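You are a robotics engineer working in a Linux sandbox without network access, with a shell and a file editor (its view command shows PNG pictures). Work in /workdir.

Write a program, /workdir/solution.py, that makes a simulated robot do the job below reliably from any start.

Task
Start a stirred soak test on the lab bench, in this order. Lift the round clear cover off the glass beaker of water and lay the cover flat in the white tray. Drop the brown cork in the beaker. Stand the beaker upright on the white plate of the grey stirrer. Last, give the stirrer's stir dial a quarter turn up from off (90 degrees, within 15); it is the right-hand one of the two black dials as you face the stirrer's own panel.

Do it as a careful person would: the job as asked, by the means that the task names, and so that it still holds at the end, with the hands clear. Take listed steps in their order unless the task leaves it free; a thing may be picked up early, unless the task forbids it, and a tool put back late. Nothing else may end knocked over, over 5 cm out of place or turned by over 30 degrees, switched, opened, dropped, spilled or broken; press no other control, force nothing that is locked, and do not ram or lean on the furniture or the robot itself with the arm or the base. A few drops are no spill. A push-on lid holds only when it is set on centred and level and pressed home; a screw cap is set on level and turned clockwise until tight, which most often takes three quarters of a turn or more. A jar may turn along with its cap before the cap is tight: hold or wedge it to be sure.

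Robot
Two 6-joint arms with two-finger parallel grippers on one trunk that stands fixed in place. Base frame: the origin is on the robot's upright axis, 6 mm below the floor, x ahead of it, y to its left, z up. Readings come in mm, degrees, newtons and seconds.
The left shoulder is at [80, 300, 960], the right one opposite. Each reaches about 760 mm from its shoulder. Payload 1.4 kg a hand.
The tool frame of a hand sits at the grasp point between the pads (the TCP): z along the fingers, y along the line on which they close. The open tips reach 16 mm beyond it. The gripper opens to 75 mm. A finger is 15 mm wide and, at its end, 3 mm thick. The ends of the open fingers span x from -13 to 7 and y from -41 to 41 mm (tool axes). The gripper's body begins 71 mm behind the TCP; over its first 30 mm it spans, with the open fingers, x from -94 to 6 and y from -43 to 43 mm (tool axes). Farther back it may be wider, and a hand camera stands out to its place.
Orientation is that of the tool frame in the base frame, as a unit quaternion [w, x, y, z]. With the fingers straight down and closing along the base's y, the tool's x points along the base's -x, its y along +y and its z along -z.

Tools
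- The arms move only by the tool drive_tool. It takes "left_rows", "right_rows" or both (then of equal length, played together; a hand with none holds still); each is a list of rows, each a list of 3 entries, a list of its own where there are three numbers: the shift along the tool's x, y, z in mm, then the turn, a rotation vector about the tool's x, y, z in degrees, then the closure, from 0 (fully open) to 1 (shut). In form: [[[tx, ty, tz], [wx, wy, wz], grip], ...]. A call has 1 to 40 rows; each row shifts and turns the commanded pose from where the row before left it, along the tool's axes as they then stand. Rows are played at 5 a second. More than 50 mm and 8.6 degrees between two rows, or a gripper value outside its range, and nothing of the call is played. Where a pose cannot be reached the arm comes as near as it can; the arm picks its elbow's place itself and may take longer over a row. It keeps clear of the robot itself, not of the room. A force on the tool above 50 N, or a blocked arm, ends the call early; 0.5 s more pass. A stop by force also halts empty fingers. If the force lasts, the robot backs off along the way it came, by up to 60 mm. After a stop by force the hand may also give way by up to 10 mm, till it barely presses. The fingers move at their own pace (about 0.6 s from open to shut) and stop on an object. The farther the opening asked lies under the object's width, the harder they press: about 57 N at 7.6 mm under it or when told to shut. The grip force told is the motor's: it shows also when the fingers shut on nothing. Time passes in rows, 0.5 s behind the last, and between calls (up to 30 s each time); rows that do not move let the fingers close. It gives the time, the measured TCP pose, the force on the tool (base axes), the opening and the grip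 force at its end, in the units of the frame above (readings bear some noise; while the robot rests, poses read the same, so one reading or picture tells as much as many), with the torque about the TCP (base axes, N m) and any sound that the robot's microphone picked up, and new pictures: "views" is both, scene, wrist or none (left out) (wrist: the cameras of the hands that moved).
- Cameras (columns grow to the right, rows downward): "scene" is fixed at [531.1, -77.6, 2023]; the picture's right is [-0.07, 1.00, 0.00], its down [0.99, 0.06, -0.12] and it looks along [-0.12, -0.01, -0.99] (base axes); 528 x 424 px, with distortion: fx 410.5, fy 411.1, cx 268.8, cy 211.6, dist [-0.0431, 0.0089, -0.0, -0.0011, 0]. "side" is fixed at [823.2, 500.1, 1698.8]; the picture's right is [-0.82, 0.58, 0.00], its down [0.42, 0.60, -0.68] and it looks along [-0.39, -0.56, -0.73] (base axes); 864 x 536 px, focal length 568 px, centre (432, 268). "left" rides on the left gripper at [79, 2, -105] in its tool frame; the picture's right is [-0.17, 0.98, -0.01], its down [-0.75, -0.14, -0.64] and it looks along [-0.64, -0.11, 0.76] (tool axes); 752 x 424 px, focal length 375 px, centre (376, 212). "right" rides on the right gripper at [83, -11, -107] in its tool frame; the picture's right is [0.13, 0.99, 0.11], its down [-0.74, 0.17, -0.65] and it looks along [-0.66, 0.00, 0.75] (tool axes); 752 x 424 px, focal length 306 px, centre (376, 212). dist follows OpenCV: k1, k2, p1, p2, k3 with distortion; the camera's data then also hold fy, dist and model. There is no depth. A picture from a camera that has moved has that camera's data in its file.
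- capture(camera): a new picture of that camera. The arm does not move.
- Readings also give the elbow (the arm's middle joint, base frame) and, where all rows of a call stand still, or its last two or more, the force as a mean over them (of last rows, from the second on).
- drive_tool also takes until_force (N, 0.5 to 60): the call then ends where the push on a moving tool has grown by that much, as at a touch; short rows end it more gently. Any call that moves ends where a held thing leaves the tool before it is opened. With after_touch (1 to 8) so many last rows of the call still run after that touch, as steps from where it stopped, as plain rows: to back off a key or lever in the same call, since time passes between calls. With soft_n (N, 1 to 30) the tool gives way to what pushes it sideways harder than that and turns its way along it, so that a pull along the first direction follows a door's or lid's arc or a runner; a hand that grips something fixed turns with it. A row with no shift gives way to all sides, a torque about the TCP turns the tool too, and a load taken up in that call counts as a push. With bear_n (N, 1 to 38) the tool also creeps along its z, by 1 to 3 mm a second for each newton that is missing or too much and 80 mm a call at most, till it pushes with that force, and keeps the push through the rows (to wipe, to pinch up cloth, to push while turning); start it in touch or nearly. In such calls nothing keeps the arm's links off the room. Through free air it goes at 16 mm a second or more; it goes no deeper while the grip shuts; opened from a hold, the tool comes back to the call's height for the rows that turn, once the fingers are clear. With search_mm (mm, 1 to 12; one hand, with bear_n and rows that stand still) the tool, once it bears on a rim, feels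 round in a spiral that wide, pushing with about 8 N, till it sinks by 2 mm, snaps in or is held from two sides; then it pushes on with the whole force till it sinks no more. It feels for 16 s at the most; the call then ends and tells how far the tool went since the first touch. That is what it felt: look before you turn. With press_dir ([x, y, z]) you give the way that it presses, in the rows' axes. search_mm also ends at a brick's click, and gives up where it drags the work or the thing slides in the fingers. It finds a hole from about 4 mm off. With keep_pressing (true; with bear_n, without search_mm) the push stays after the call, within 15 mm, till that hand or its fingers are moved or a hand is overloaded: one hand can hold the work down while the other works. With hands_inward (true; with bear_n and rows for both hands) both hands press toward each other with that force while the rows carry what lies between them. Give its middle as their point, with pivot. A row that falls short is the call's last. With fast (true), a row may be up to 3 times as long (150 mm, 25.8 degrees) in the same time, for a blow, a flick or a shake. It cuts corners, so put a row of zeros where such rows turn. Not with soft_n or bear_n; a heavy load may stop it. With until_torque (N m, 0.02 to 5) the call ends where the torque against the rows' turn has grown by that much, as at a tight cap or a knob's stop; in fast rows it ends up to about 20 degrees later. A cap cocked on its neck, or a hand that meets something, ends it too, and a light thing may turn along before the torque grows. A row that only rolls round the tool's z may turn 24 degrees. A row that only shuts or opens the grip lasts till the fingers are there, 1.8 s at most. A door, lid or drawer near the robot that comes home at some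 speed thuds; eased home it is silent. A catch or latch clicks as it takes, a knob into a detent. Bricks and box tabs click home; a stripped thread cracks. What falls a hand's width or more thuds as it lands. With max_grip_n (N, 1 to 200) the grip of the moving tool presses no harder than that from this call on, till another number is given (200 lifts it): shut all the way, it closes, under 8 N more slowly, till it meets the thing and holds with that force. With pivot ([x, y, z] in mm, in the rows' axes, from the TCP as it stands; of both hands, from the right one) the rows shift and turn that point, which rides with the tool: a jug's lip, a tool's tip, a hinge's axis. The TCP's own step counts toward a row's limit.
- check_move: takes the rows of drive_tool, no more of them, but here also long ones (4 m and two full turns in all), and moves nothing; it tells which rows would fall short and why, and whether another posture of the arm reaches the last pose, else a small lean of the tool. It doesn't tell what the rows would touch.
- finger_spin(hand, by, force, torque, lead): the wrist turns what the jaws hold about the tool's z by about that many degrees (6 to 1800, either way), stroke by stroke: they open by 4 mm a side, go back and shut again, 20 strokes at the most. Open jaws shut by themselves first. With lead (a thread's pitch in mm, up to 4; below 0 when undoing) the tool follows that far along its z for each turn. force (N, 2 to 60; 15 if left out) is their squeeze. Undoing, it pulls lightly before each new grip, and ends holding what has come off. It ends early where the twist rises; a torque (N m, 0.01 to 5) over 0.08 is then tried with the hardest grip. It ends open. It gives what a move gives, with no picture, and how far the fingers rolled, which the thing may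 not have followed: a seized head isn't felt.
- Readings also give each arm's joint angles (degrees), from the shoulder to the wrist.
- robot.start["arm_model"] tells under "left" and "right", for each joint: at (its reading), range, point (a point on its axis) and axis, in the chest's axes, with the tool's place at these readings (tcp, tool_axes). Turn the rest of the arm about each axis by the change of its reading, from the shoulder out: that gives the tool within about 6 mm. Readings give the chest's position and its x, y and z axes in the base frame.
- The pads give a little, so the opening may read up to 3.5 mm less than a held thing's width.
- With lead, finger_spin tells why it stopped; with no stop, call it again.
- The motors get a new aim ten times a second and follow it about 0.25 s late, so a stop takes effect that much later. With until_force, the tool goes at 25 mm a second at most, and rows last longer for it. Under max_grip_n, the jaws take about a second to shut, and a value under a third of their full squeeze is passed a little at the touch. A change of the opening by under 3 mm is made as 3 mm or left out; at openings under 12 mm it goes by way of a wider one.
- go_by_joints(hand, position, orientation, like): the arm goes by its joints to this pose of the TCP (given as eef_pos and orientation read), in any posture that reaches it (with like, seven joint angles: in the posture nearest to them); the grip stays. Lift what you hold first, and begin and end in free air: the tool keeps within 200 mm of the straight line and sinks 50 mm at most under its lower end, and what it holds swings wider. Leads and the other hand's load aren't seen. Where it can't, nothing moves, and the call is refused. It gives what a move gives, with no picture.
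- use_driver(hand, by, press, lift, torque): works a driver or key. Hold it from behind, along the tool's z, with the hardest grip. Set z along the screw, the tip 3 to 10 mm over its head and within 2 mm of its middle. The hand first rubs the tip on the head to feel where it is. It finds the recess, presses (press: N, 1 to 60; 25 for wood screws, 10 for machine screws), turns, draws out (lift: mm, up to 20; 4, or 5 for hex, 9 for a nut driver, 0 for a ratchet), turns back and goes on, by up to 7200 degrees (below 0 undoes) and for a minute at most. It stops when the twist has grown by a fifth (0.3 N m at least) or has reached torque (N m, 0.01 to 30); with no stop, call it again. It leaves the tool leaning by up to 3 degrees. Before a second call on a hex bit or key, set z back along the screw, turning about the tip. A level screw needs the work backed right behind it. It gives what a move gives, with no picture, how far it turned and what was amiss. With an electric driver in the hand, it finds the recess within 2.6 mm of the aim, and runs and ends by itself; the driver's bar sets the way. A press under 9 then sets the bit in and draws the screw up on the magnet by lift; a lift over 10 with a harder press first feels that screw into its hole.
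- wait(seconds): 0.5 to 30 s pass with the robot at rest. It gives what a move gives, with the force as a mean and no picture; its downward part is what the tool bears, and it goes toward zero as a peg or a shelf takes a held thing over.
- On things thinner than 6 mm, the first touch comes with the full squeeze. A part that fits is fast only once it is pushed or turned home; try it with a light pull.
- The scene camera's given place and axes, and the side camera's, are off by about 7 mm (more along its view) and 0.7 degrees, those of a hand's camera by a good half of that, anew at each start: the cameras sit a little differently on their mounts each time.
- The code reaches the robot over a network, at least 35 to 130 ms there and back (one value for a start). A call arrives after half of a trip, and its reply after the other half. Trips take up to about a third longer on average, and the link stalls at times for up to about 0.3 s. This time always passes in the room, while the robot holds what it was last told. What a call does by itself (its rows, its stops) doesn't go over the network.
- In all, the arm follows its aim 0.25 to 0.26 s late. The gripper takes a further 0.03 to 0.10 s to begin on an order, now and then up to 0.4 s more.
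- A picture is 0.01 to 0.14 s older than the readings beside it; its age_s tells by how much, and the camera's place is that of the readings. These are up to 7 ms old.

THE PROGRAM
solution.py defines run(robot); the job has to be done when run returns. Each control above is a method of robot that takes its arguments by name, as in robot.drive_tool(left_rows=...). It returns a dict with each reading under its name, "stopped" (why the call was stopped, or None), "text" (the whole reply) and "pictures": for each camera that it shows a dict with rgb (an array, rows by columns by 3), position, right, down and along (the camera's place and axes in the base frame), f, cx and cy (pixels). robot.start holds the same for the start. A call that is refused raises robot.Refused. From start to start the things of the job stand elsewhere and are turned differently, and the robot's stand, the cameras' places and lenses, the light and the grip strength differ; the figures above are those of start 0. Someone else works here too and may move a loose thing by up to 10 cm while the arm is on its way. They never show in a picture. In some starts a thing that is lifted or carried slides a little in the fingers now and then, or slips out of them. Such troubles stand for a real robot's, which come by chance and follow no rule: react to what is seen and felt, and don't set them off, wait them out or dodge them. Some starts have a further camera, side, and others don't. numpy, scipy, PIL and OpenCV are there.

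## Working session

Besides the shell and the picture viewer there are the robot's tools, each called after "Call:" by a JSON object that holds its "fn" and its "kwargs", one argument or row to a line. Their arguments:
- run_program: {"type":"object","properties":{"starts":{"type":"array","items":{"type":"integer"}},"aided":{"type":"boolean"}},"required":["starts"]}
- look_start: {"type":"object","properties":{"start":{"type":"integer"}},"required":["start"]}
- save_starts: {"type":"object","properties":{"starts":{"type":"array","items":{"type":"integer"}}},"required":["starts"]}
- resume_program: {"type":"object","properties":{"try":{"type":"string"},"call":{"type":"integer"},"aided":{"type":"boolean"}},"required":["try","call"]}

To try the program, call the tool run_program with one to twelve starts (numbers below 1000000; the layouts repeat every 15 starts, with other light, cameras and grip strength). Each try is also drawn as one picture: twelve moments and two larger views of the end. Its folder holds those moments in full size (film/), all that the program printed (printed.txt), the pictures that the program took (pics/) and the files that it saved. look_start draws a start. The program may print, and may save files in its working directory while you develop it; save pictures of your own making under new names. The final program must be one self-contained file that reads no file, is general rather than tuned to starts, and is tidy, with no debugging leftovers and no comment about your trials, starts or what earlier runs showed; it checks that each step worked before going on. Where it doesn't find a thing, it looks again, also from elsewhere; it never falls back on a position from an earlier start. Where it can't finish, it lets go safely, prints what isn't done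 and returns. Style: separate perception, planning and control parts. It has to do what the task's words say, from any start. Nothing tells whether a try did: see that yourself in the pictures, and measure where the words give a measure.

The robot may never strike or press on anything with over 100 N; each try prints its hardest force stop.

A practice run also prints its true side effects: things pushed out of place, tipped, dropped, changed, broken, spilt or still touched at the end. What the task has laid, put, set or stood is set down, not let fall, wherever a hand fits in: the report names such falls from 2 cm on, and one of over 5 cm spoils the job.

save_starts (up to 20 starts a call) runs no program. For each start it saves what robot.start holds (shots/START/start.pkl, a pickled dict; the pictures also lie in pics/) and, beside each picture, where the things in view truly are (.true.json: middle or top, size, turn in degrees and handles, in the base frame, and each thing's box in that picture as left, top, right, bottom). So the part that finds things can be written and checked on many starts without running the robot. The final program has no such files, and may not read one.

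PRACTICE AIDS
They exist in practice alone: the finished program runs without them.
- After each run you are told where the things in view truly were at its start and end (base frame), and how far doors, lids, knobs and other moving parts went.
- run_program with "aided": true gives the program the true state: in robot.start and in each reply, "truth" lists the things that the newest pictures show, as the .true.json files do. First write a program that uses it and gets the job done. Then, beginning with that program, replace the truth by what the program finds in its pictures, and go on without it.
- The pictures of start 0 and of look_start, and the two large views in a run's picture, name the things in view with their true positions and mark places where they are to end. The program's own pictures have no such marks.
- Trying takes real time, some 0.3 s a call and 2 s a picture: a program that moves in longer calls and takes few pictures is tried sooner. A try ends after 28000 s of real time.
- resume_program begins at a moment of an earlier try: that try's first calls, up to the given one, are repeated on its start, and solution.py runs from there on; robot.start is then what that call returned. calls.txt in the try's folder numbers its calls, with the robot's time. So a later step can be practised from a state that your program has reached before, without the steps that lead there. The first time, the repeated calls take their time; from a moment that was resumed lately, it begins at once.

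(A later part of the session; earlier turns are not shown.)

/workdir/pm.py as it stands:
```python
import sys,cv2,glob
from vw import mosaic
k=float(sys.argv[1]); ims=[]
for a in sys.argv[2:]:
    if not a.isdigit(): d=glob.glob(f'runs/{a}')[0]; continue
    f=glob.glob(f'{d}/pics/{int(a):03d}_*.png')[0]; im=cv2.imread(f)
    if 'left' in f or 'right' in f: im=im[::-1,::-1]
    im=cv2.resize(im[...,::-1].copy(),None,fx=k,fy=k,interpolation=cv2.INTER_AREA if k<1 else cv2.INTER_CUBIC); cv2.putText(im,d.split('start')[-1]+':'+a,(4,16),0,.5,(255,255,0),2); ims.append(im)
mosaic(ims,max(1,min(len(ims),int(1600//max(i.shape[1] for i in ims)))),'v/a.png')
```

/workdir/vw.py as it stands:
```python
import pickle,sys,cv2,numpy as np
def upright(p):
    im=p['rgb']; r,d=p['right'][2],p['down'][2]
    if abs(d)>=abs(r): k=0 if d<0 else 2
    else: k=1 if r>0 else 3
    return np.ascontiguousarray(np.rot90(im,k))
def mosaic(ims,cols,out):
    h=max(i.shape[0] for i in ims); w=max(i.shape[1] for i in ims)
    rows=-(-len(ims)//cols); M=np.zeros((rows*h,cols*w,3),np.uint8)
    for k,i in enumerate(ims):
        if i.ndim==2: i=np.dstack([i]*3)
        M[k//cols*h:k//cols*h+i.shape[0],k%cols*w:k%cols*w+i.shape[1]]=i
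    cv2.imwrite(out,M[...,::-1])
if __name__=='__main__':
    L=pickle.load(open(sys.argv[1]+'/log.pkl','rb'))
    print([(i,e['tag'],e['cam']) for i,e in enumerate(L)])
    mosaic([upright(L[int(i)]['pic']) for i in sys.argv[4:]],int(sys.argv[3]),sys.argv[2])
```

Call:
{"fn": "run_program", "kwargs": {
  "starts": [163,164,165,166,167,168,169,170]
}}

```text
start 163: the program ran to its end; ended at 192 s after 100 calls; force stops 0; side effects: none; picture: runs/040_start163/film.png
truly, at the start (base frame, mm): sample pot lid middle [648.0, -3.0, 953.0], turned -171.0 degrees; white weighing tray top [613.0, -185.0, 862.0], turned -102.0 degrees; agglomerate cork middle [552.0, 353.0, 869.0], turned -176.0 degrees; lab beaker middle [650.0, -3.0, 904.0], turned -171.0 degrees; plate top [675.0, 190.0, 955.0], turned -82.0 degrees; stirrer plate stir dial middle [530.0, 127.0, 906.0], turned to 0.0 degrees (shut 0.0, open 180.0); stirrer plate heat dial middle [518.0, 214.0, 906.0], turned to 270.0 degrees (shut 270.0, open 0.0); weighing tray middle [613.0, -185.0, 873.0], turned -102.0 degrees; water jug middle [631.0, -388.0, 937.0], turned -72.0 degrees; lab bottle middle [542.0, 516.0, 929.0], turned -89.0 degrees; cap middle [542.0, 516.0, 993.0], turned -89.0 degrees; stirrer plate middle [661.0, 188.0, 907.0], turned -82.0 degrees; wet bench left drawer middle [615.0, 451.0, 747.0], slid to 0.0 (shut 0.0, open 323.0); wet bench right drawer middle [659.0, -162.0, 747.0], slid to -0.0 (shut 0.0, open 323.0)
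truly, at the end (base frame, mm): sample pot lid middle [621.0, -186.0, 864.0], turned 176.0 degrees; white weighing tray top [613.0, -185.0, 862.0], turned -102.0 degrees; lab beaker middle [683.0, 191.0, 1002.0], turned -173.0 degrees; plate top [675.0, 190.0, 955.0], turned -82.0 degrees; stirrer plate stir dial middle [530.0, 127.0, 906.0], turned to 90.0 degrees (shut 0.0, open 180.0); stirrer plate heat dial middle [518.0, 214.0, 906.0], turned to 270.0 degrees (shut 270.0, open 0.0); cap middle [542.0, 516.0, 993.0], turned -89.0 degrees; lab bottle middle [542.0, 516.0, 929.0], turned -89.0 degrees; water jug middle [631.0, -388.0, 937.0], turned -72.0 degrees
truly, parts that move: stirrer plate stir dial turns from 0 (shut) to 180 (open) degrees: 0 at the start, 0 to 90 on the way, 90 at the end; stirrer plate heat dial turns from 270 (shut) to 0 (open) degrees: 270 at the start, 270 to 270 on the way, 270 at the end; wet bench left drawer slides from 0 (shut) to 323 (open) mm: 0 at the start, 0 to 0 on the way, 0 at the end; wet bench right drawer slides from 0 (shut) to 323 (open) mm: -0 at the start, -0 to -0 on the way, -0 at the end; lab balance tare button slides from 0 (shut) to 2 (open) mm: -0 at the start, -0 to -0 on the way, -0 at the end; lab balance side door slides from 0 (shut) to 105 (open) mm: 0 at the start, 0 to 0 on the way, 0 at the end
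All steps are done.

start 164: the program ran to its end; ended at 201 s after 99 calls; force stops 0; side effects: none; picture: runs/040_start164/film.png
truly, at the start (base frame, mm): sample pot lid middle [512.0, -480.0, 938.0], turned 115.0 degrees; white weighing tray top [359.0, -622.0, 848.0], turned -51.0 degrees; agglomerate cork middle [745.0, -195.0, 856.0], turned 128.0 degrees; lab beaker middle [512.0, -482.0, 890.0], turned 115.0 degrees; plate top [667.0, -386.0, 941.0], turned -155.0 degrees; stirrer plate stir dial middle [565.0, -267.0, 892.0], turned to 0.0 degrees (shut 0.0, open 180.0); water jug middle [171.0, -733.0, 920.0], turned -93.0 degrees; weighing tray middle [359.0, -622.0, 859.0], turned -51.0 degrees; wet bench right drawer middle [384.0, -566.0, 736.0], slid to 0.0 (shut 0.0, open 318.0); lab balance tare button middle [385.0, -809.0, 903.0], slid to -0.0 (shut 0.0, open 2.0); soak jar middle [-79.0, -821.0, 898.0], turned -156.0 degrees; soak jar middle [-18.0, -914.0, 898.0], turned -180.0 degrees; soak jar middle [61.0, -984.0, 898.0], turned -168.0 degrees
truly, at the end (base frame, mm): sample pot lid middle [366.0, -626.0, 851.0], turned 110.0 degrees; white weighing tray top [359.0, -622.0, 848.0], turned -51.0 degrees; agglomerate cork middle [672.0, -385.0, 966.0], turned 160.0 degrees; lab beaker middle [671.0, -389.0, 986.0], turned 127.0 degrees; plate top [667.0, -386.0, 941.0], turned -155.0 degrees; stirrer plate stir dial middle [565.0, -267.0, 892.0], turned to 90.0 degrees (shut 0.0, open 180.0)
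truly, parts that move: stirrer plate stir dial turns from 0 (shut) to 180 (open) degrees: 0 at the start, 0 to 90 on the way, 90 at the end; wet bench right drawer slides from 0 (shut) to 318 (open) mm: 0 at the start, 0 to 0 on the way, 0 at the end; lab balance tare button slides from 0 (shut) to 2 (open) mm: -0 at the start, -0 to -0 on the way, -0 at the end; stirrer plate heat dial turns from 270 (shut) to 0 (open) degrees: 270 at the start, 270 to 270 on the way, 270 at the end; lab balance side door slides from 0 (shut) to 104 (open) mm: 0 at the start, 0 to 0 on the way, 0 at the end; wet bench left drawer slides from 0 (shut) to 318 (open) mm: 0 at the start, 0 to 0 on the way, 0 at the end
All steps are done.

start 165: the program ran to its end; ended at 225 s after 115 calls; force stops 0; side effects: none; picture: runs/040_start165/film.png
truly, at the start (base frame, mm): sample pot lid middle [644.0, -151.0, 1038.0], turned -174.0 degrees; white weighing tray top [582.0, -381.0, 939.0], turned 99.0 degrees; agglomerate cork middle [606.0, 256.0, 947.0], turned 173.0 degrees; lab beaker middle [646.0, -151.0, 985.0], turned -174.0 degrees; plate top [698.0, 51.0, 1040.0], turned -98.0 degrees; stirrer plate stir dial middle [527.0, 28.0, 987.0], turned to 0.0 degrees (shut 0.0, open 180.0); stirrer plate heat dial middle [541.0, 122.0, 987.0], turned to 270.0 degrees (shut 270.0, open 0.0); lab bottle middle [618.0, 432.0, 1003.0], turned -48.0 degrees; weighing tray middle [582.0, -381.0, 951.0], turned 99.0 degrees; wet bench left drawer middle [693.0, 346.0, 816.0], slid to 0.0 (shut 0.0, open 350.0); wet bench right drawer middle [613.0, -313.0, 816.0], slid to -0.0 (shut 0.0, open 350.0); cap middle [618.0, 432.0, 1064.0], turned -48.0 degrees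; water jug middle [490.0, -572.0, 1012.0], turned -57.0 degrees; stirrer plate middle [682.0, 53.0, 988.0], turned -98.0 degrees; sponge middle [675.0, 632.0, 952.0]
truly, at the end (base frame, mm): sample pot lid middle [588.0, -385.0, 942.0], turned 168.0 degrees; white weighing tray top [582.0, -381.0, 939.0], turned 99.0 degrees; agglomerate cork middle [669.0, 44.0, 1068.0], turned 3.0 degrees; lab beaker middle [672.0, 40.0, 1091.0], turned -149.0 degrees; plate top [698.0, 51.0, 1040.0], turned -98.0 degrees; stirrer plate stir dial middle [527.0, 28.0, 987.0], turned to 90.3 degrees (shut 0.0, open 180.0); water jug middle [490.0, -572.0, 1012.0], turned -57.0 degrees; stirrer plate heat dial middle [541.0, 122.0, 987.0], turned to 270.0 degrees (shut 270.0, open 0.0); weighing tray middle [582.0, -381.0, 951.0], turned 99.0 degrees; cap middle [618.0, 432.0, 1064.0], turned -48.0 degrees; lab bottle middle [618.0, 432.0, 1003.0], turned -48.0 degrees
truly, parts that move: stirrer plate stir dial turns from 0 (shut) to 180 (open) degrees: 0 at the start, 0 to 91 on the way, 90.3 at the end; stirrer plate heat dial turns from 270 (shut) to 0 (open) degrees: 270 at the start, 270 to 270 on the way, 270 at the end; wet bench left drawer slides from 0 (shut) to 350 (open) mm: 0 at the start, 0 to 0 on the way, 0 at the end; wet bench right drawer slides from 0 (shut) to 350 (open) mm: -0 at the start, -0 to -0 on the way, -0 at the end; lab balance tare button slides from 0 (shut) to 2 (open) mm: -0 at the start, -0 to -0 on the way, -0 at the end; lab balance side door slides from 0 (shut) to 114 (open) mm: 0 at the start, 0 to 0 on the way, 0 at the end
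All steps are done.

start 166: the program ran to its end; ended at 222 s after 108 calls; force stops 0; side effects: none; picture: runs/040_start166/film.png
truly, at the start (base frame, mm): sample pot lid middle [658.0, -138.0, 933.0], turned -169.0 degrees; white weighing tray top [531.0, -255.0, 843.0], turned 80.0 degrees; agglomerate cork middle [584.0, 228.0, 851.0], turned -180.0 degrees; lab beaker middle [660.0, -138.0, 885.0], turned -169.0 degrees; plate top [695.0, 48.0, 935.0], turned -102.0 degrees; stirrer plate stir dial middle [539.0, 36.0, 887.0], turned to 0.0 degrees (shut 0.0, open 180.0); weighing tray middle [531.0, -255.0, 853.0], turned 80.0 degrees; lab bottle middle [567.0, 391.0, 907.0], turned -90.0 degrees; cap middle [567.0, 391.0, 967.0], turned -90.0 degrees; stirrer plate heat dial middle [557.0, 120.0, 887.0], turned to 270.0 degrees (shut 270.0, open 0.0); water jug middle [613.0, -507.0, 906.0], turned -35.0 degrees; wet bench right drawer middle [653.0, -283.0, 731.0], slid to 0.0 (shut 0.0, open 317.0); wet bench left drawer middle [652.0, 319.0, 731.0], slid to 0.0 (shut 0.0, open 317.0); sponge middle [598.0, 564.0, 855.0]; stirrer plate middle [680.0, 51.0, 887.0], turned -102.0 degrees
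truly, at the end (base frame, mm): sample pot lid middle [530.0, -255.0, 845.0], turned -179.0 degrees; white weighing tray top [531.0, -255.0, 843.0], turned 80.0 degrees; agglomerate cork middle [676.0, 35.0, 960.0], turned 29.0 degrees; lab beaker middle [679.0, 40.0, 980.0], turned -125.0 degrees; plate top [695.0, 48.0, 935.0], turned -102.0 degrees; stirrer plate stir dial middle [539.0, 36.0, 887.0], turned to 90.1 degrees (shut 0.0, open 180.0); cap middle [567.0, 391.0, 967.0], turned -90.0 degrees; weighing tray middle [531.0, -255.0, 853.0], turned 80.0 degrees; lab bottle middle [567.0, 391.0, 907.0], turned -90.0 degrees; stirrer plate heat dial middle [557.0, 120.0, 887.0], turned to 270.0 degrees (shut 270.0, open 0.0)
truly, parts that move: stirrer plate stir dial turns from 0 (shut) to 180 (open) degrees: 0 at the start, 0 to 90.2 on the way, 90.1 at the end; stirrer plate heat dial turns from 270 (shut) to 0 (open) degrees: 270 at the start, 270 to 270 on the way, 270 at the end; wet bench right drawer slides from 0 (shut) to 317 (open) mm: 0 at the start, 0 to 0 on the way, 0 at the end; wet bench left drawer slides from 0 (shut) to 317 (open) mm: 0 at the start, 0 to 0 on the way, 0 at the end; lab balance tare button slides from 0 (shut) to 2 (open) mm: -0 at the start, -0 to -0 on the way, -0 at the end
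All steps are done.

start 167: the program ran to its end; ended at 209 s after 103 calls; force stops 0; side effects: none; picture: runs/040_start167/film.png
truly, at the start (base frame, mm): sample pot lid middle [651.0, 130.0, 923.0], turned -167.0 degrees; white weighing tray top [611.0, -62.0, 836.0], turned 180.0 degrees; agglomerate cork middle [546.0, 491.0, 843.0], turned -174.0 degrees; lab beaker middle [653.0, 130.0, 876.0], turned -167.0 degrees; plate top [674.0, 312.0, 925.0], turned -84.0 degrees; stirrer plate stir dial middle [532.0, 256.0, 878.0], turned to 0.0 degrees (shut 0.0, open 180.0); stirrer plate heat dial middle [524.0, 339.0, 878.0], turned to 270.0 degrees (shut 270.0, open 0.0); stirrer plate middle [659.0, 310.0, 879.0], turned -84.0 degrees; water jug middle [681.0, -223.0, 904.0], turned -79.0 degrees; soak jar middle [624.0, -517.0, 888.0], turned -107.0 degrees; weighing tray middle [611.0, -62.0, 847.0], turned 180.0 degrees; lab bottle middle [531.0, 630.0, 891.0], turned -110.0 degrees; cap middle [531.0, 630.0, 944.0], turned -110.0 degrees; wet bench left drawer middle [604.0, 585.0, 726.0], slid to 0.0 (shut 0.0, open 310.0); soak jar middle [734.0, -516.0, 888.0], turned -132.0 degrees; wet bench right drawer middle [662.0, -1.0, 726.0], slid to -0.0 (shut 0.0, open 310.0)
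truly, at the end (base frame, mm): sample pot lid middle [616.0, -60.0, 838.0], turned 180.0 degrees; white weighing tray top [611.0, -62.0, 836.0], turned 180.0 degrees; agglomerate cork middle [678.0, 317.0, 950.0], turned 158.0 degrees; lab beaker middle [677.0, 312.0, 970.0], turned -170.0 degrees; plate top [674.0, 312.0, 925.0], turned -84.0 degrees; stirrer plate stir dial middle [532.0, 256.0, 878.0], turned to 89.9 degrees (shut 0.0, open 180.0); stirrer plate heat dial middle [524.0, 339.0, 878.0], turned to 270.0 degrees (shut 270.0, open 0.0)
truly, parts that move: stirrer plate stir dial turns from 0 (shut) to 180 (open) degrees: 0 at the start, 0 to 89.9 on the way, 89.9 at the end; stirrer plate heat dial turns from 270 (shut) to 0 (open) degrees: 270 at the start, 270 to 270 on the way, 270 at the end; wet bench left drawer slides from 0 (shut) to 310 (open) mm: 0 at the start, 0 to 0 on the way, 0 at the end; wet bench right drawer slides from 0 (shut) to 310 (open) mm: -0 at the start, -0 to -0 on the way, -0 at the end; lab balance tare button slides from 0 (shut) to 2 (open) mm: -0 at the start, -0 to -0 on the way, -0 at the end; lab balance side door slides from 0 (shut) to 101 (open) mm: 0 at the start, 0 to 0 on the way, 0 at the end
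All steps are done.

start 168: the program ran to its end; ended at 200 s after 100 calls; force stops 0; side effects: none; picture: runs/040_start168/film.png
truly, at the start (base frame, mm): sample pot lid middle [489.0, -512.0, 1059.0], turned 146.0 degrees; white weighing tray top [258.0, -638.0, 958.0], turned -119.0 degrees; agglomerate cork middle [680.0, -145.0, 967.0], turned 140.0 degrees; lab beaker middle [491.0, -513.0, 1005.0], turned 146.0 degrees; plate top [637.0, -387.0, 1062.0], turned -137.0 degrees; stirrer plate stir dial middle [486.0, -297.0, 1008.0], turned to 0.0 degrees (shut 0.0, open 180.0); weighing tray middle [258.0, -638.0, 970.0], turned -119.0 degrees; wet bench right drawer middle [373.0, -638.0, 833.0], slid to 0.0 (shut 0.0, open 357.0); water jug middle [120.0, -807.0, 1031.0], turned 177.0 degrees; stirrer plate heat dial middle [556.0, -231.0, 1008.0], turned to 270.0 degrees (shut 270.0, open 0.0); stirrer plate middle [625.0, -374.0, 1008.0], turned -137.0 degrees
truly, at the end (base frame, mm): sample pot lid middle [261.0, -641.0, 961.0], turned 112.0 degrees; white weighing tray top [258.0, -638.0, 958.0], turned -119.0 degrees; agglomerate cork middle [639.0, -387.0, 1091.0], turned 171.0 degrees; lab beaker middle [641.0, -387.0, 1113.0], turned 163.0 degrees; plate top [637.0, -387.0, 1062.0], turned -137.0 degrees; stirrer plate stir dial middle [486.0, -297.0, 1008.0], turned to 90.1 degrees (shut 0.0, open 180.0); stirrer plate heat dial middle [556.0, -231.0, 1008.0], turned to 270.0 degrees (shut 270.0, open 0.0); weighing tray middle [258.0, -638.0, 970.0], turned -119.0 degrees; stirrer plate middle [625.0, -374.0, 1008.0], turned -137.0 degrees
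truly, parts that move: stirrer plate stir dial turns from 0 (shut) to 180 (open) degrees: 0 at the start, 0 to 90.2 on the way, 90.1 at the end; wet bench right drawer slides from 0 (shut) to 357 (open) mm: 0 at the start, 0 to 0 on the way, 0 at the end; stirrer plate heat dial turns from 270 (shut) to 0 (open) degrees: 270 at the start, 270 to 270 on the way, 270 at the end; lab balance tare button slides from 0 (shut) to 2 (open) mm: -0 at the start, -0 to -0 on the way, -0 at the end; wet bench left drawer slides from 0 (shut) to 357 (open) mm: 0 at the start, 0 to 0 on the way, 0 at the end
All steps are done.

start 169: the program ran to its end; ended at 196 s after 105 calls; force stops 0; side effects: none; picture: runs/040_start169/film.png
truly, at the start (base frame, mm): sample pot lid middle [618.0, 82.0, 898.0], turned -167.0 degrees; white weighing tray top [582.0, -172.0, 812.0], turned -9.0 degrees; agglomerate cork middle [548.0, 425.0, 819.0], turned -179.0 degrees; lab beaker middle [620.0, 82.0, 852.0], turned -167.0 degrees; plate top [659.0, 266.0, 901.0], turned -79.0 degrees; stirrer plate stir dial middle [525.0, 199.0, 854.0], turned to 0.0 degrees (shut 0.0, open 180.0); stirrer plate heat dial middle [509.0, 281.0, 854.0], turned to 270.0 degrees (shut 270.0, open 0.0); water jug middle [601.0, -368.0, 874.0], turned -56.0 degrees; weighing tray middle [582.0, -172.0, 822.0], turned -9.0 degrees; stirrer plate middle [645.0, 264.0, 854.0], turned -79.0 degrees; lab bottle middle [532.0, 558.0, 875.0], turned -141.0 degrees; cap middle [532.0, 558.0, 935.0], turned -141.0 degrees; soak jar middle [560.0, -562.0, 855.0], turned -61.0 degrees; wet bench left drawer middle [613.0, 514.0, 703.0], slid to 0.0 (shut 0.0, open 307.0); wet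 bench right drawer middle [625.0, -69.0, 703.0], slid to 0.0 (shut 0.0, open 307.0); soak jar middle [659.0, -577.0, 855.0], turned -72.0 degrees
truly, at the end (base frame, mm): sample pot lid middle [588.0, -171.0, 814.0], turned 172.0 degrees; white weighing tray top [582.0, -172.0, 812.0], turned -9.0 degrees; agglomerate cork middle [657.0, 260.0, 925.0], turned 154.0 degrees; lab beaker middle [660.0, 265.0, 945.0], turned -175.0 degrees; plate top [659.0, 266.0, 901.0], turned -79.0 degrees; stirrer plate stir dial middle [525.0, 199.0, 854.0], turned to 90.2 degrees (shut 0.0, open 180.0); stirrer plate heat dial middle [509.0, 281.0, 854.0], turned to 270.0 degrees (shut 270.0, open 0.0); cap middle [532.0, 558.0, 935.0], turned -141.0 degrees; water jug middle [601.0, -368.0, 874.0], turned -56.0 degrees
truly, parts that move: stirrer plate stir dial turns from 0 (shut) to 180 (open) degrees: 0 at the start, 0 to 90.4 on the way, 90.2 at the end; stirrer plate heat dial turns from 270 (shut) to 0 (open) degrees: 270 at the start, 270 to 270 on the way, 270 at the end; wet bench left drawer slides from 0 (shut) to 307 (open) mm: 0 at the start, 0 to 0 on the way, 0 at the end; wet bench right drawer slides from 0 (shut) to 307 (open) mm: 0 at the start, 0 to 0 on the way, 0 at the end; lab balance tare button slides from 0 (shut) to 2 (open) mm: -0 at the start, -0 to -0 on the way, -0 at the end; lab balance side door slides from 0 (shut) to 100 (open) mm: 0 at the start, 0 to 0 on the way, 0 at the end
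All steps are done.

start 170: the program ran to its end; ended at 217 s after 110 calls; force stops 0; side effects: none; picture: runs/040_start170/film.png
truly, at the start (base frame, mm): sample pot lid middle [506.0, -473.0, 941.0], turned 152.0 degrees; white weighing tray top [354.0, -518.0, 851.0], turned -43.0 degrees; agglomerate cork middle [704.0, -159.0, 859.0], turned 136.0 degrees; lab beaker middle [508.0, -474.0, 893.0], turned 152.0 degrees; plate top [659.0, -365.0, 944.0], turned -153.0 degrees; stirrer plate stir dial middle [553.0, -250.0, 895.0], turned to 0.0 degrees (shut 0.0, open 180.0); water jug middle [215.0, -689.0, 915.0], turned -128.0 degrees; weighing tray middle [354.0, -518.0, 861.0], turned -43.0 degrees; wet bench right drawer middle [395.0, -574.0, 739.0], slid to 0.0 (shut 0.0, open 318.0); lab balance tare button middle [428.0, -814.0, 906.0], slid to -0.0 (shut 0.0, open 2.0); soak jar middle [-27.0, -885.0, 899.0], turned -179.0 degrees
truly, at the end (base frame, mm): sample pot lid middle [360.0, -524.0, 854.0], turned 117.0 degrees; white weighing tray top [354.0, -518.0, 851.0], turned -43.0 degrees; agglomerate cork middle [662.0, -361.0, 969.0], turned 159.0 degrees; lab beaker middle [666.0, -366.0, 989.0], turned 163.0 degrees; plate top [659.0, -365.0, 944.0], turned -153.0 degrees; stirrer plate stir dial middle [553.0, -250.0, 895.0], turned to 89.9 degrees (shut 0.0, open 180.0); weighing tray middle [354.0, -518.0, 861.0], turned -43.0 degrees; water jug middle [215.0, -689.0, 915.0], turned -128.0 degrees
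truly, parts that move: stirrer plate stir dial turns from 0 (shut) to 180 (open) degrees: 0 at the start, 0 to 89.9 on the way, 89.9 at the end; wet bench right drawer slides from 0 (shut) to 318 (open) mm: 0 at the start, 0 to 0 on the way, 0 at the end; lab balance tare button slides from 0 (shut) to 2 (open) mm: -0 at the start, -0 to -0 on the way, -0 at the end; stirrer plate heat dial turns from 270 (shut) to 0 (open) degrees: 270 at the start, 270 to 270 on the way, 270 at the end; wet bench left drawer slides from 0 (shut) to 318 (open) mm: 0 at the start, 0 to 0 on the way, 0 at the end; lab balance side door slides from 0 (shut) to 104 (open) mm: 0 at the start, 0 to 0 on the way, 0 at the end
All steps are done.
```

```bash
cd /workdir; ls runs/040_start163/pics/*.png | tail -12 | xargs -n1 basename | tr '\n' ' '; L=$(ls runs/040_start163/pics/*_left.png | xargs -n1 basename | cut -c1-3 | sed 's/^0*//' | tail -6 | head -4 | tr '\n' ' '); echo; echo $L; python3 pm.py 0.7 040_start163 $L; cp v/a.png v/b.png; python3 pm.py 0.7 031_start149 125 132; python3 - <<'E'
import cv2,numpy as np
a,b=cv2.imread('v/b.png'),cv2.imread('v/a.png'); w=max(a.shape[1],b.shape[1])
cv2.imwrite('v/a.png',np.vstack([np.pad(x,((0,0),(0,w-x.shape[1]),(0,0))) for x in (a,b)]))
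E
```

```text
075_left.png 079_left.png 081_left.png 087_left.png 092_left.png 094_left.png 097_left.png 104_left.png 108_left.png 110_left.png 111_left.png 120_left.png 
97 104 108 110
```

View /workdir/v/a.png

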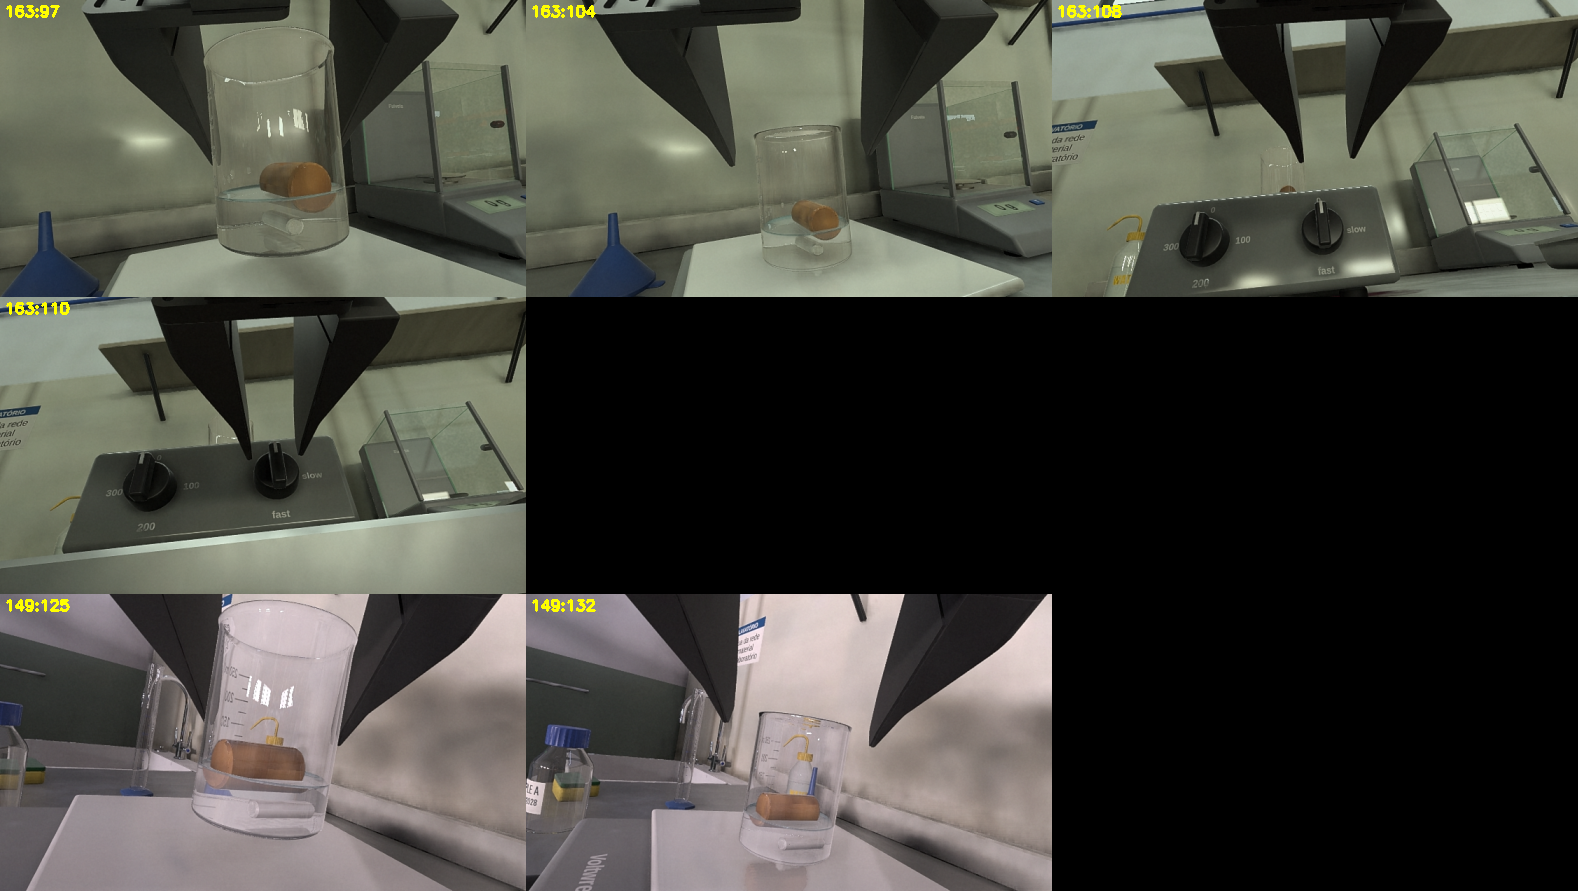

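Call:
{"fn": "run_program", "kwargs": {
  "starts": [171,172,173,174,175,176,177]
}}

```text
start 171: the program ran to its end; ended at 237 s after 109 calls; force stops 0; side effects: none; picture: runs/041_start171/film.png
truly, at the start (base frame, mm): sample pot lid middle [664.0, -49.0, 1009.0], turned 167.0 degrees; white weighing tray top [653.0, -326.0, 912.0], turned -15.0 degrees; agglomerate cork middle [620.0, 354.0, 920.0], turned 175.0 degrees; lab beaker middle [666.0, -49.0, 958.0], turned 167.0 degrees; plate top [716.0, 146.0, 1012.0], turned -110.0 degrees; stirrer plate stir dial middle [547.0, 159.0, 960.0], turned to 0.0 degrees (shut 0.0, open 180.0); stirrer plate heat dial middle [580.0, 247.0, 960.0], turned to 270.0 degrees (shut 270.0, open 0.0); weighing tray middle [653.0, -326.0, 923.0], turned -15.0 degrees; water jug middle [560.0, -499.0, 981.0], turned -84.0 degrees; wet bench right drawer middle [646.0, -206.0, 791.0], slid to 0.0 (shut 0.0, open 344.0); lab bottle middle [619.0, 518.0, 975.0], turned -98.0 degrees; cap middle [619.0, 518.0, 1035.0], turned -98.0 degrees; stirrer plate middle [701.0, 152.0, 960.0], turned -110.0 degrees; wet bench left drawer middle [703.0, 446.0, 791.0], slid to 0.0 (shut 0.0, open 344.0)
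truly, at the end (base frame, mm): sample pot lid middle [661.0, -329.0, 915.0], turned 133.0 degrees; white weighing tray top [653.0, -326.0, 912.0], turned -15.0 degrees; agglomerate cork middle [703.0, 149.0, 1040.0], turned 165.0 degrees; lab beaker middle [703.0, 150.0, 1061.0], turned 179.0 degrees; plate top [716.0, 146.0, 1012.0], turned -110.0 degrees; stirrer plate stir dial middle [547.0, 159.0, 960.0], turned to 89.9 degrees (shut 0.0, open 180.0); stirrer plate heat dial middle [580.0, 247.0, 960.0], turned to 270.0 degrees (shut 270.0, open 0.0); water jug middle [560.0, -499.0, 981.0], turned -84.0 degrees; cap middle [619.0, 518.0, 1035.0], turned -98.0 degrees
truly, parts that move: stirrer plate stir dial turns from 0 (shut) to 180 (open) degrees: 0 at the start, 0 to 89.9 on the way, 89.9 at the end; stirrer plate heat dial turns from 270 (shut) to 0 (open) degrees: 270 at the start, 270 to 270 on the way, 270 at the end; wet bench right drawer slides from 0 (shut) to 344 (open) mm: 0 at the start, 0 to 0 on the way, 0 at the end; wet bench left drawer slides from 0 (shut) to 344 (open) mm: 0 at the start, 0 to 0 on the way, 0 at the end; lab balance tare button slides from 0 (shut) to 2 (open) mm: -0 at the start, -0 to -0 on the way, -0 at the end; lab balance side door slides from 0 (shut) to 112 (open) mm: 0 at the start, 0 to 0 on the way, 0 at the end
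All steps are done.

start 172: the program ran to its end; ended at 236 s after 111 calls; force stops 0; side effects: none; picture: runs/041_start172/film.png
truly, at the start (base frame, mm): sample pot lid middle [621.0, -50.0, 1018.0], turned -177.0 degrees; white weighing tray top [613.0, -276.0, 919.0], turned 155.0 degrees; agglomerate cork middle [518.0, 356.0, 928.0], turned -176.0 degrees; lab beaker middle [623.0, -50.0, 965.0], turned -177.0 degrees; plate top [656.0, 160.0, 1020.0], turned -82.0 degrees; stirrer plate stir dial middle [500.0, 92.0, 967.0], turned to 0.0 degrees (shut 0.0, open 180.0); stirrer plate heat dial middle [487.0, 185.0, 967.0], turned to 270.0 degrees (shut 270.0, open 0.0); lab bottle middle [493.0, 523.0, 991.0], turned -125.0 degrees; weighing tray middle [613.0, -276.0, 930.0], turned 155.0 degrees; wet bench left drawer middle [587.0, 460.0, 797.0], slid to 0.0 (shut 0.0, open 348.0); cap middle [493.0, 523.0, 1059.0], turned -125.0 degrees; wet bench right drawer middle [629.0, -199.0, 797.0], slid to 0.0 (shut 0.0, open 348.0); stirrer plate middle [640.0, 158.0, 968.0], turned -82.0 degrees; water jug middle [641.0, -474.0, 988.0], turned -118.0 degrees
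truly, at the end (base frame, mm): sample pot lid middle [619.0, -275.0, 922.0], turned 160.0 degrees; white weighing tray top [613.0, -276.0, 919.0], turned 155.0 degrees; agglomerate cork middle [649.0, 165.0, 1048.0], turned -20.0 degrees; lab beaker middle [653.0, 161.0, 1070.0], turned 169.0 degrees; plate top [656.0, 160.0, 1020.0], turned -82.0 degrees; stirrer plate stir dial middle [500.0, 92.0, 967.0], turned to 90.0 degrees (shut 0.0, open 180.0); stirrer plate heat dial middle [487.0, 185.0, 967.0], turned to 270.0 degrees (shut 270.0, open 0.0); cap middle [493.0, 523.0, 1059.0], turned -125.0 degrees; lab bottle middle [493.0, 523.0, 991.0], turned -125.0 degrees; weighing tray middle [613.0, -276.0, 930.0], turned 155.0 degrees; stirrer plate middle [640.0, 158.0, 968.0], turned -82.0 degrees
truly, parts that move: stirrer plate stir dial turns from 0 (shut) to 180 (open) degrees: 0 at the start, 0 to 90.1 on the way, 90 at the end; stirrer plate heat dial turns from 270 (shut) to 0 (open) degrees: 270 at the start, 270 to 270 on the way, 270 at the end; wet bench left drawer slides from 0 (shut) to 348 (open) mm: 0 at the start, 0 to 0 on the way, 0 at the end; wet bench right drawer slides from 0 (shut) to 348 (open) mm: 0 at the start, 0 to 0 on the way, 0 at the end; lab balance tare button slides from 0 (shut) to 2 (open) mm: -0 at the start, -0 to -0 on the way, -0 at the end; lab balance side door slides from 0 (shut) to 113 (open) mm: 0 at the start, 0 to 0 on the way, 0 at the end
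All steps are done.

start 173: the program ran to its end; ended at 215 s after 112 calls; force stops 0; side effects: none; picture: runs/041_start173/film.png
truly, at the start (base frame, mm): sample pot lid middle [488.0, -419.0, 926.0], turned 140.0 degrees; white weighing tray top [352.0, -585.0, 838.0], turned -64.0 degrees; agglomerate cork middle [703.0, -132.0, 845.0], turned 134.0 degrees; lab beaker middle [489.0, -420.0, 879.0], turned 140.0 degrees; plate top [660.0, -339.0, 928.0], turned -133.0 degrees; stirrer plate stir dial middle [523.0, -269.0, 881.0], turned to 0.0 degrees (shut 0.0, open 180.0); water jug middle [137.0, -663.0, 901.0], turned -105.0 degrees; weighing tray middle [352.0, -585.0, 849.0], turned -64.0 degrees; wet bench right drawer middle [389.0, -531.0, 728.0], slid to -0.0 (shut 0.0, open 312.0); lab balance tare button middle [415.0, -768.0, 892.0], slid to -0.0 (shut 0.0, open 2.0); soak jar middle [-42.0, -824.0, 883.0], turned 178.0 degrees; soak jar middle [33.0, -915.0, 883.0], turned -106.0 degrees; soak jar middle [107.0, -986.0, 883.0], turned -135.0 degrees; balance pan middle [525.0, -798.0, 922.0], turned -145.0 degrees
truly, at the end (base frame, mm): sample pot lid middle [360.0, -594.0, 841.0], turned 143.0 degrees; white weighing tray top [352.0, -585.0, 838.0], turned -64.0 degrees; agglomerate cork middle [670.0, -344.0, 953.0], turned 151.0 degrees; lab beaker middle [666.0, -341.0, 973.0], turned 152.0 degrees; plate top [659.0, -339.0, 928.0], turned -133.0 degrees; stirrer plate stir dial middle [523.0, -270.0, 881.0], turned to 90.0 degrees (shut 0.0, open 180.0); weighing tray middle [352.0, -585.0, 849.0], turned -64.0 degrees; stirrer plate heat dial middle [580.0, -208.0, 881.0], turned to 270.0 degrees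 (shut 270.0, open 0.0)
truly, parts that move: stirrer plate stir dial turns from 0 (shut) to 180 (open) degrees: 0 at the start, 0 to 90.1 on the way, 90 at the end; wet bench right drawer slides from 0 (shut) to 312 (open) mm: -0 at the start, -0 to -0 on the way, -0 at the end; lab balance tare button slides from 0 (shut) to 2 (open) mm: -0 at the start, -0 to -0 on the way, -0 at the end; stirrer plate heat dial turns from 270 (shut) to 0 (open) degrees: 270 at the start, 270 to 270 on the way, 270 at the end; lab balance side door slides from 0 (shut) to 102 (open) mm: 0 at the start, 0 to 0 on the way, 0 at the end; wet bench left drawer slides from 0 (shut) to 312 (open) mm: 0 at the start, 0 to 0 on the way, 0 at the end
All steps are done.

start 174: the program ran to its end; ended at 737 s after 304 calls; force stops 0; side effects: table agglo on the floor; stir bar on the floor; beaker broken; spilled 72 ml or g; stir bar was pushed out of place; beaker was dropped, not set down; picture: runs/041_start174/film.png
truly, at the start (base frame, mm): sample pot lid middle [644.0, -41.0, 1039.0], turned -163.0 degrees; white weighing tray top [666.0, -257.0, 939.0], turned 67.0 degrees; agglomerate cork middle [576.0, 361.0, 948.0], turned -179.0 degrees; lab beaker middle [646.0, -40.0, 986.0], turned -163.0 degrees; plate top [722.0, 162.0, 1041.0], turned -89.0 degrees; stirrer plate stir dial middle [556.0, 112.0, 988.0], turned to 0.0 degrees (shut 0.0, open 180.0); stirrer plate heat dial middle [555.0, 207.0, 988.0], turned to 270.0 degrees (shut 270.0, open 0.0); lab bottle middle [559.0, 525.0, 1002.0], turned -102.0 degrees; weighing tray middle [666.0, -257.0, 951.0], turned 67.0 degrees; wet bench right drawer middle [664.0, -205.0, 815.0],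 slid to -0.0 (shut 0.0, open 352.0); cap middle [559.0, 525.0, 1062.0], turned -102.0 degrees; wet bench left drawer middle [650.0, 464.0, 815.0], slid to 0.0 (shut 0.0, open 352.0); water jug middle [659.0, -518.0, 1017.0], turned -46.0 degrees; stirrer plate middle [705.0, 162.0, 988.0], turned -89.0 degrees
truly, at the end (base frame, mm): sample pot lid middle [669.0, -255.0, 942.0], turned 176.0 degrees; white weighing tray top [666.0, -257.0, 939.0], turned 67.0 degrees; agglomerate cork middle [230.0, 263.0, 15.0], turned 50.0 degrees; lab beaker middle [-272588.0, -16020.0, -59952.0], turned -172.0 degrees; plate top [722.0, 162.0, 1041.0], turned -89.0 degrees; stirrer plate stir dial middle [556.0, 112.0, 988.0], turned to 0.0 degrees (shut 0.0, open 180.0); stirrer plate heat dial middle [555.0, 207.0, 988.0], turned to 270.0 degrees (shut 270.0, open 0.0); cap middle [559.0, 525.0, 1062.0], turned -102.0 degrees; lab bottle middle [559.0, 525.0, 1002.0], turned -102.0 degrees
truly, parts that move: stirrer plate stir dial turns from 0 (shut) to 180 (open) degrees: 0 at the start, 0 to 0 on the way, 0 at the end; stirrer plate heat dial turns from 270 (shut) to 0 (open) degrees: 270 at the start, 270 to 270 on the way, 270 at the end; wet bench right drawer slides from 0 (shut) to 352 (open) mm: -0 at the start, -0 to -0 on the way, -0 at the end; wet bench left drawer slides from 0 (shut) to 352 (open) mm: 0 at the start, 0 to 0 on the way, 0 at the end; lab balance tare button slides from 0 (shut) to 2 (open) mm: -0 at the start, -0 to -0 on the way, -0 at the end; lab balance side door slides from 0 (shut) to 115 (open) mm: 0 at the start, 0 to 0 on the way, 0 at the end
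Setback: the beaker isn't where it was
Setback: the beaker is nowhere to be seen
Setback: the beaker is nowhere to be seen
Setback: the beaker is nowhere to be seen
Setback: the beaker is nowhere to be seen
Setback: the beaker is nowhere to be seen
Not done: stand the beaker on the stirrer, turn the stir dial, clear the hands

start 175: the program ran to its end; ended at 248 s after 115 calls; force stops 0; side effects: none; picture: runs/041_start175/film.png
truly, at the start (base frame, mm): sample pot lid middle [636.0, 12.0, 948.0], turned 164.0 degrees; white weighing tray top [610.0, -145.0, 858.0], turned 1.0 degrees; agglomerate cork middle [582.0, 372.0, 865.0], turned 176.0 degrees; lab beaker middle [638.0, 11.0, 899.0], turned 164.0 degrees; plate top [689.0, 195.0, 950.0], turned -84.0 degrees; stirrer plate stir dial middle [543.0, 135.0, 901.0], turned to 0.0 degrees (shut 0.0, open 180.0); stirrer plate heat dial middle [534.0, 222.0, 901.0], turned to 270.0 degrees (shut 270.0, open 0.0); water jug middle [540.0, -456.0, 923.0], turned -49.0 degrees; weighing tray middle [610.0, -145.0, 869.0], turned 1.0 degrees; stirrer plate middle [674.0, 193.0, 902.0], turned -84.0 degrees; wet bench right drawer middle [620.0, -148.0, 744.0], slid to -0.0 (shut 0.0, open 320.0); lab bottle middle [587.0, 531.0, 917.0], turned -69.0 degrees; cap middle [587.0, 531.0, 973.0], turned -69.0 degrees; wet bench left drawer middle [657.0, 460.0, 744.0], slid to 0.0 (shut 0.0, open 320.0); soak jar middle [499.0, -659.0, 905.0], turned -80.0 degrees; lab balance tare button middle [803.0, -309.0, 913.0], slid to -0.0 (shut 0.0, open 2.0)
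truly, at the end (base frame, mm): sample pot lid middle [616.0, -146.0, 860.0], turned 152.0 degrees; white weighing tray top [610.0, -145.0, 858.0], turned 1.0 degrees; agglomerate cork middle [686.0, 188.0, 976.0], turned 94.0 degrees; lab beaker middle [686.0, 193.0, 996.0], turned 151.0 degrees; plate top [689.0, 195.0, 950.0], turned -84.0 degrees; stirrer plate stir dial middle [543.0, 135.0, 901.0], turned to 90.3 degrees (shut 0.0, open 180.0); stirrer plate heat dial middle [534.0, 222.0, 901.0], turned to 270.0 degrees (shut 270.0, open 0.0); water jug middle [540.0, -456.0, 923.0], turned -49.0 degrees; cap middle [587.0, 531.0, 973.0], turned -69.0 degrees
truly, parts that move: stirrer plate stir dial turns from 0 (shut) to 180 (open) degrees: 0 at the start, 0 to 90.7 on the way, 90.3 at the end; stirrer plate heat dial turns from 270 (shut) to 0 (open) degrees: 270 at the start, 270 to 270 on the way, 270 at the end; wet bench right drawer slides from 0 (shut) to 320 (open) mm: -0 at the start, -0 to -0 on the way, -0 at the end; wet bench left drawer slides from 0 (shut) to 320 (open) mm: 0 at the start, 0 to 0 on the way, 0 at the end; lab balance tare button slides from 0 (shut) to 2 (open) mm: -0 at the start, -0 to -0 on the way, -0 at the end; lab balance side door slides from 0 (shut) to 104 (open) mm: 0 at the start, 0 to 0 on the way, 0 at the end
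All steps are done.

start 176: the program ran to its end; ended at 313 s after 149 calls; force stops 0; side effects: none; picture: runs/041_start176/film.png
truly, at the start (base frame, mm): sample pot lid middle [680.0, -127.0, 948.0], turned -169.0 degrees; white weighing tray top [714.0, -281.0, 858.0], turned 82.0 degrees; agglomerate cork middle [618.0, 242.0, 865.0], turned 180.0 degrees; lab beaker middle [681.0, -126.0, 900.0], turned -169.0 degrees; plate top [744.0, 56.0, 950.0], turned -77.0 degrees; stirrer plate stir dial middle [607.0, -22.0, 902.0], turned to 0.0 degrees (shut 0.0, open 180.0); lab bottle middle [603.0, 405.0, 917.0], turned -114.0 degrees; cap middle [603.0, 405.0, 973.0], turned -114.0 degrees; stirrer plate heat dial middle [587.0, 63.0, 902.0], turned to 270.0 degrees (shut 270.0, open 0.0); weighing tray middle [714.0, -281.0, 868.0], turned 82.0 degrees; wet bench left drawer middle [687.0, 333.0, 745.0], slid to 0.0 (shut 0.0, open 319.0); wet bench right drawer middle [686.0, -273.0, 745.0], slid to -0.0 (shut 0.0, open 319.0); water jug middle [600.0, -575.0, 929.0], turned -37.0 degrees; sponge middle [642.0, 589.0, 870.0]; stirrer plate middle [729.0, 52.0, 902.0], turned -77.0 degrees
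truly, at the end (base frame, mm): sample pot lid middle [708.0, -282.0, 860.0], turned 177.0 degrees; white weighing tray top [704.0, -282.0, 858.0], turned 83.0 degrees; agglomerate cork middle [737.0, 49.0, 976.0], turned -63.0 degrees; lab beaker middle [734.0, 57.0, 996.0], turned 164.0 degrees; plate top [744.0, 56.0, 950.0], turned -77.0 degrees; stirrer plate stir dial middle [607.0, -22.0, 902.0], turned to 90.0 degrees (shut 0.0, open 180.0); cap middle [603.0, 405.0, 973.0], turned -114.0 degrees; lab bottle middle [603.0, 405.0, 917.0], turned -114.0 degrees
truly, parts that move: stirrer plate stir dial turns from 0 (shut) to 180 (open) degrees: 0 at the start, 0 to 90 on the way, 90 at the end; stirrer plate heat dial turns from 270 (shut) to 0 (open) degrees: 270 at the start, 270 to 270 on the way, 270 at the end; wet bench left drawer slides from 0 (shut) to 319 (open) mm: 0 at the start, 0 to 0 on the way, 0 at the end; wet bench right drawer slides from 0 (shut) to 319 (open) mm: -0 at the start, -0 to -0 on the way, -0 at the end; lab balance tare button slides from 0 (shut) to 2 (open) mm: -0 at the start, -0 to -0 on the way, -0 at the end; lab balance side door slides from 0 (shut) to 104 (open) mm: 0 at the start, 0 to 0 on the way, 0 at the end
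All steps are done.

start 177: the program ran to its end; ended at 201 s after 105 calls; force stops 0; side effects: none; picture: runs/041_start177/film.png
truly, at the start (base frame, mm): sample pot lid middle [668.0, 83.0, 919.0], turned -160.0 degrees; white weighing tray top [709.0, -160.0, 831.0], turned 0.0 degrees; agglomerate cork middle [557.0, 439.0, 838.0], turned -174.0 degrees; lab beaker middle [669.0, 84.0, 872.0], turned -160.0 degrees; plate top [678.0, 273.0, 922.0], turned -73.0 degrees; stirrer plate stir dial middle [548.0, 190.0, 874.0], turned to 0.0 degrees (shut 0.0, open 180.0); stirrer plate heat dial middle [524.0, 271.0, 874.0], turned to 270.0 degrees (shut 270.0, open 0.0); stirrer plate middle [664.0, 269.0, 874.0], turned -73.0 degrees; water jug middle [700.0, -338.0, 893.0], turned -49.0 degrees; lab bottle middle [539.0, 587.0, 889.0], turned -143.0 degrees; cap middle [539.0, 587.0, 944.0], turned -143.0 degrees; weighing tray middle [709.0, -160.0, 841.0], turned 0.0 degrees; wet bench left drawer middle [615.0, 535.0, 720.0], slid to 0.0 (shut 0.0, open 313.0); soak jar middle [652.0, -566.0, 878.0], turned -109.0 degrees; wet bench right drawer middle [676.0, -57.0, 720.0], slid to -0.0 (shut 0.0, open 313.0)
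truly, at the end (base frame, mm): sample pot lid middle [712.0, -161.0, 833.0], turned -179.0 degrees; white weighing tray top [709.0, -160.0, 831.0], turned 0.0 degrees; agglomerate cork middle [677.0, 279.0, 947.0], turned -32.0 degrees; lab beaker middle [682.0, 274.0, 966.0], turned -169.0 degrees; plate top [678.0, 273.0, 922.0], turned -73.0 degrees; stirrer plate stir dial middle [548.0, 190.0, 874.0], turned to 90.2 degrees (shut 0.0, open 180.0); stirrer plate heat dial middle [524.0, 271.0, 874.0], turned to 270.0 degrees (shut 270.0, open 0.0); cap middle [539.0, 587.0, 944.0], turned -143.0 degrees
truly, parts that move: stirrer plate stir dial turns from 0 (shut) to 180 (open) degrees: 0 at the start, 0 to 90.6 on the way, 90.2 at the end; stirrer plate heat dial turns from 270 (shut) to 0 (open) degrees: 270 at the start, 270 to 270 on the way, 270 at the end; wet bench left drawer slides from 0 (shut) to 313 (open) mm: 0 at the start, 0 to 0 on the way, 0 at the end; wet bench right drawer slides from 0 (shut) to 313 (open) mm: -0 at the start, -0 to -0 on the way, -0 at the end; lab balance tare button slides from 0 (shut) to 2 (open) mm: -0 at the start, -0 to -0 on the way, -0 at the end; lab balance side door slides from 0 (shut) to 102 (open) mm: 0 at the start, 0 to 0 on the way, 0 at the end
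All steps are done.
```

```bash
cd /workdir; sed -n 76,128p runs/041_start174/calls.txt | tr '\n' ';'; echo; ls runs/041_start174/pics/*.png | xargs -n1 basename | sed 's/.png//' | head -52 | tr '\n' ' '
```

```text
76 153.5 s drive_tool;77 154.7 s drive_tool;78 156.1 s drive_tool;79 157.2 s drive_tool;80 157.2 s capture;81 158.1 s capture;82 158.3 s capture;83 163.5 s drive_tool;84 165.9 s drive_tool;85 167.7 s drive_tool;86 168.9 s drive_tool;87 168.9 s capture;88 173.3 s drive_tool;89 173.4 s capture;90 181.9 s drive_tool;91 182.0 s capture;92 184.2 s drive_tool;93 186.4 s drive_tool;94 187.4 s drive_tool;95 189.2 s drive_tool;96 193.0 s drive_tool;97 193.1 s capture;98 193.7 s capture;99 193.9 s capture;100 199.3 s drive_tool;101 202.9 s drive_tool;102 203.8 s go_by_joints;103 205.1 s drive_tool;104 206.5 s drive_tool;105 206.6 s capture;106 206.8 s capture;107 207.0 s capture;108 207.3 s capture;109 226.7 s drive_tool;110 228.1 s drive_tool;111 228.2 s capture;112 228.4 s capture;113 228.6 s capture;114 240.7 s drive_tool;115 241.5 s go_by_joints;116 245.2 s drive_tool;117 246.6 s drive_tool;118 246.7 s capture;119 246.8 s capture;120 247.0 s capture;121 259.2 s drive_tool;122 260.0 s go_by_joints;123 263.0 s drive_tool;124 264.4 s drive_tool;125 264.5 s capture;126 264.7 s capture;127 264.9 s capture;128 276.6 s drive_tool;
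000_left 000_right 000_scene 000_side 008_scene 009_side 010_scene 011_side 012_left 013_right 016_right 020_right 022_right 030_right 032_right 033_scene 034_side 042_right 047_left 051_left 054_left 061_left 064_left 076_scene 077_side 078_right 079_scene 080_side 087_left 089_left 098_left 099_scene 100_side 106_left 108_left 111_left 118_left 119_scene 120_side 127_scene 128_side 129_left 130_right 134_scene 135_side 136_left 142_scene 143_side 144_right 150_scene 151_side 152_left 
```

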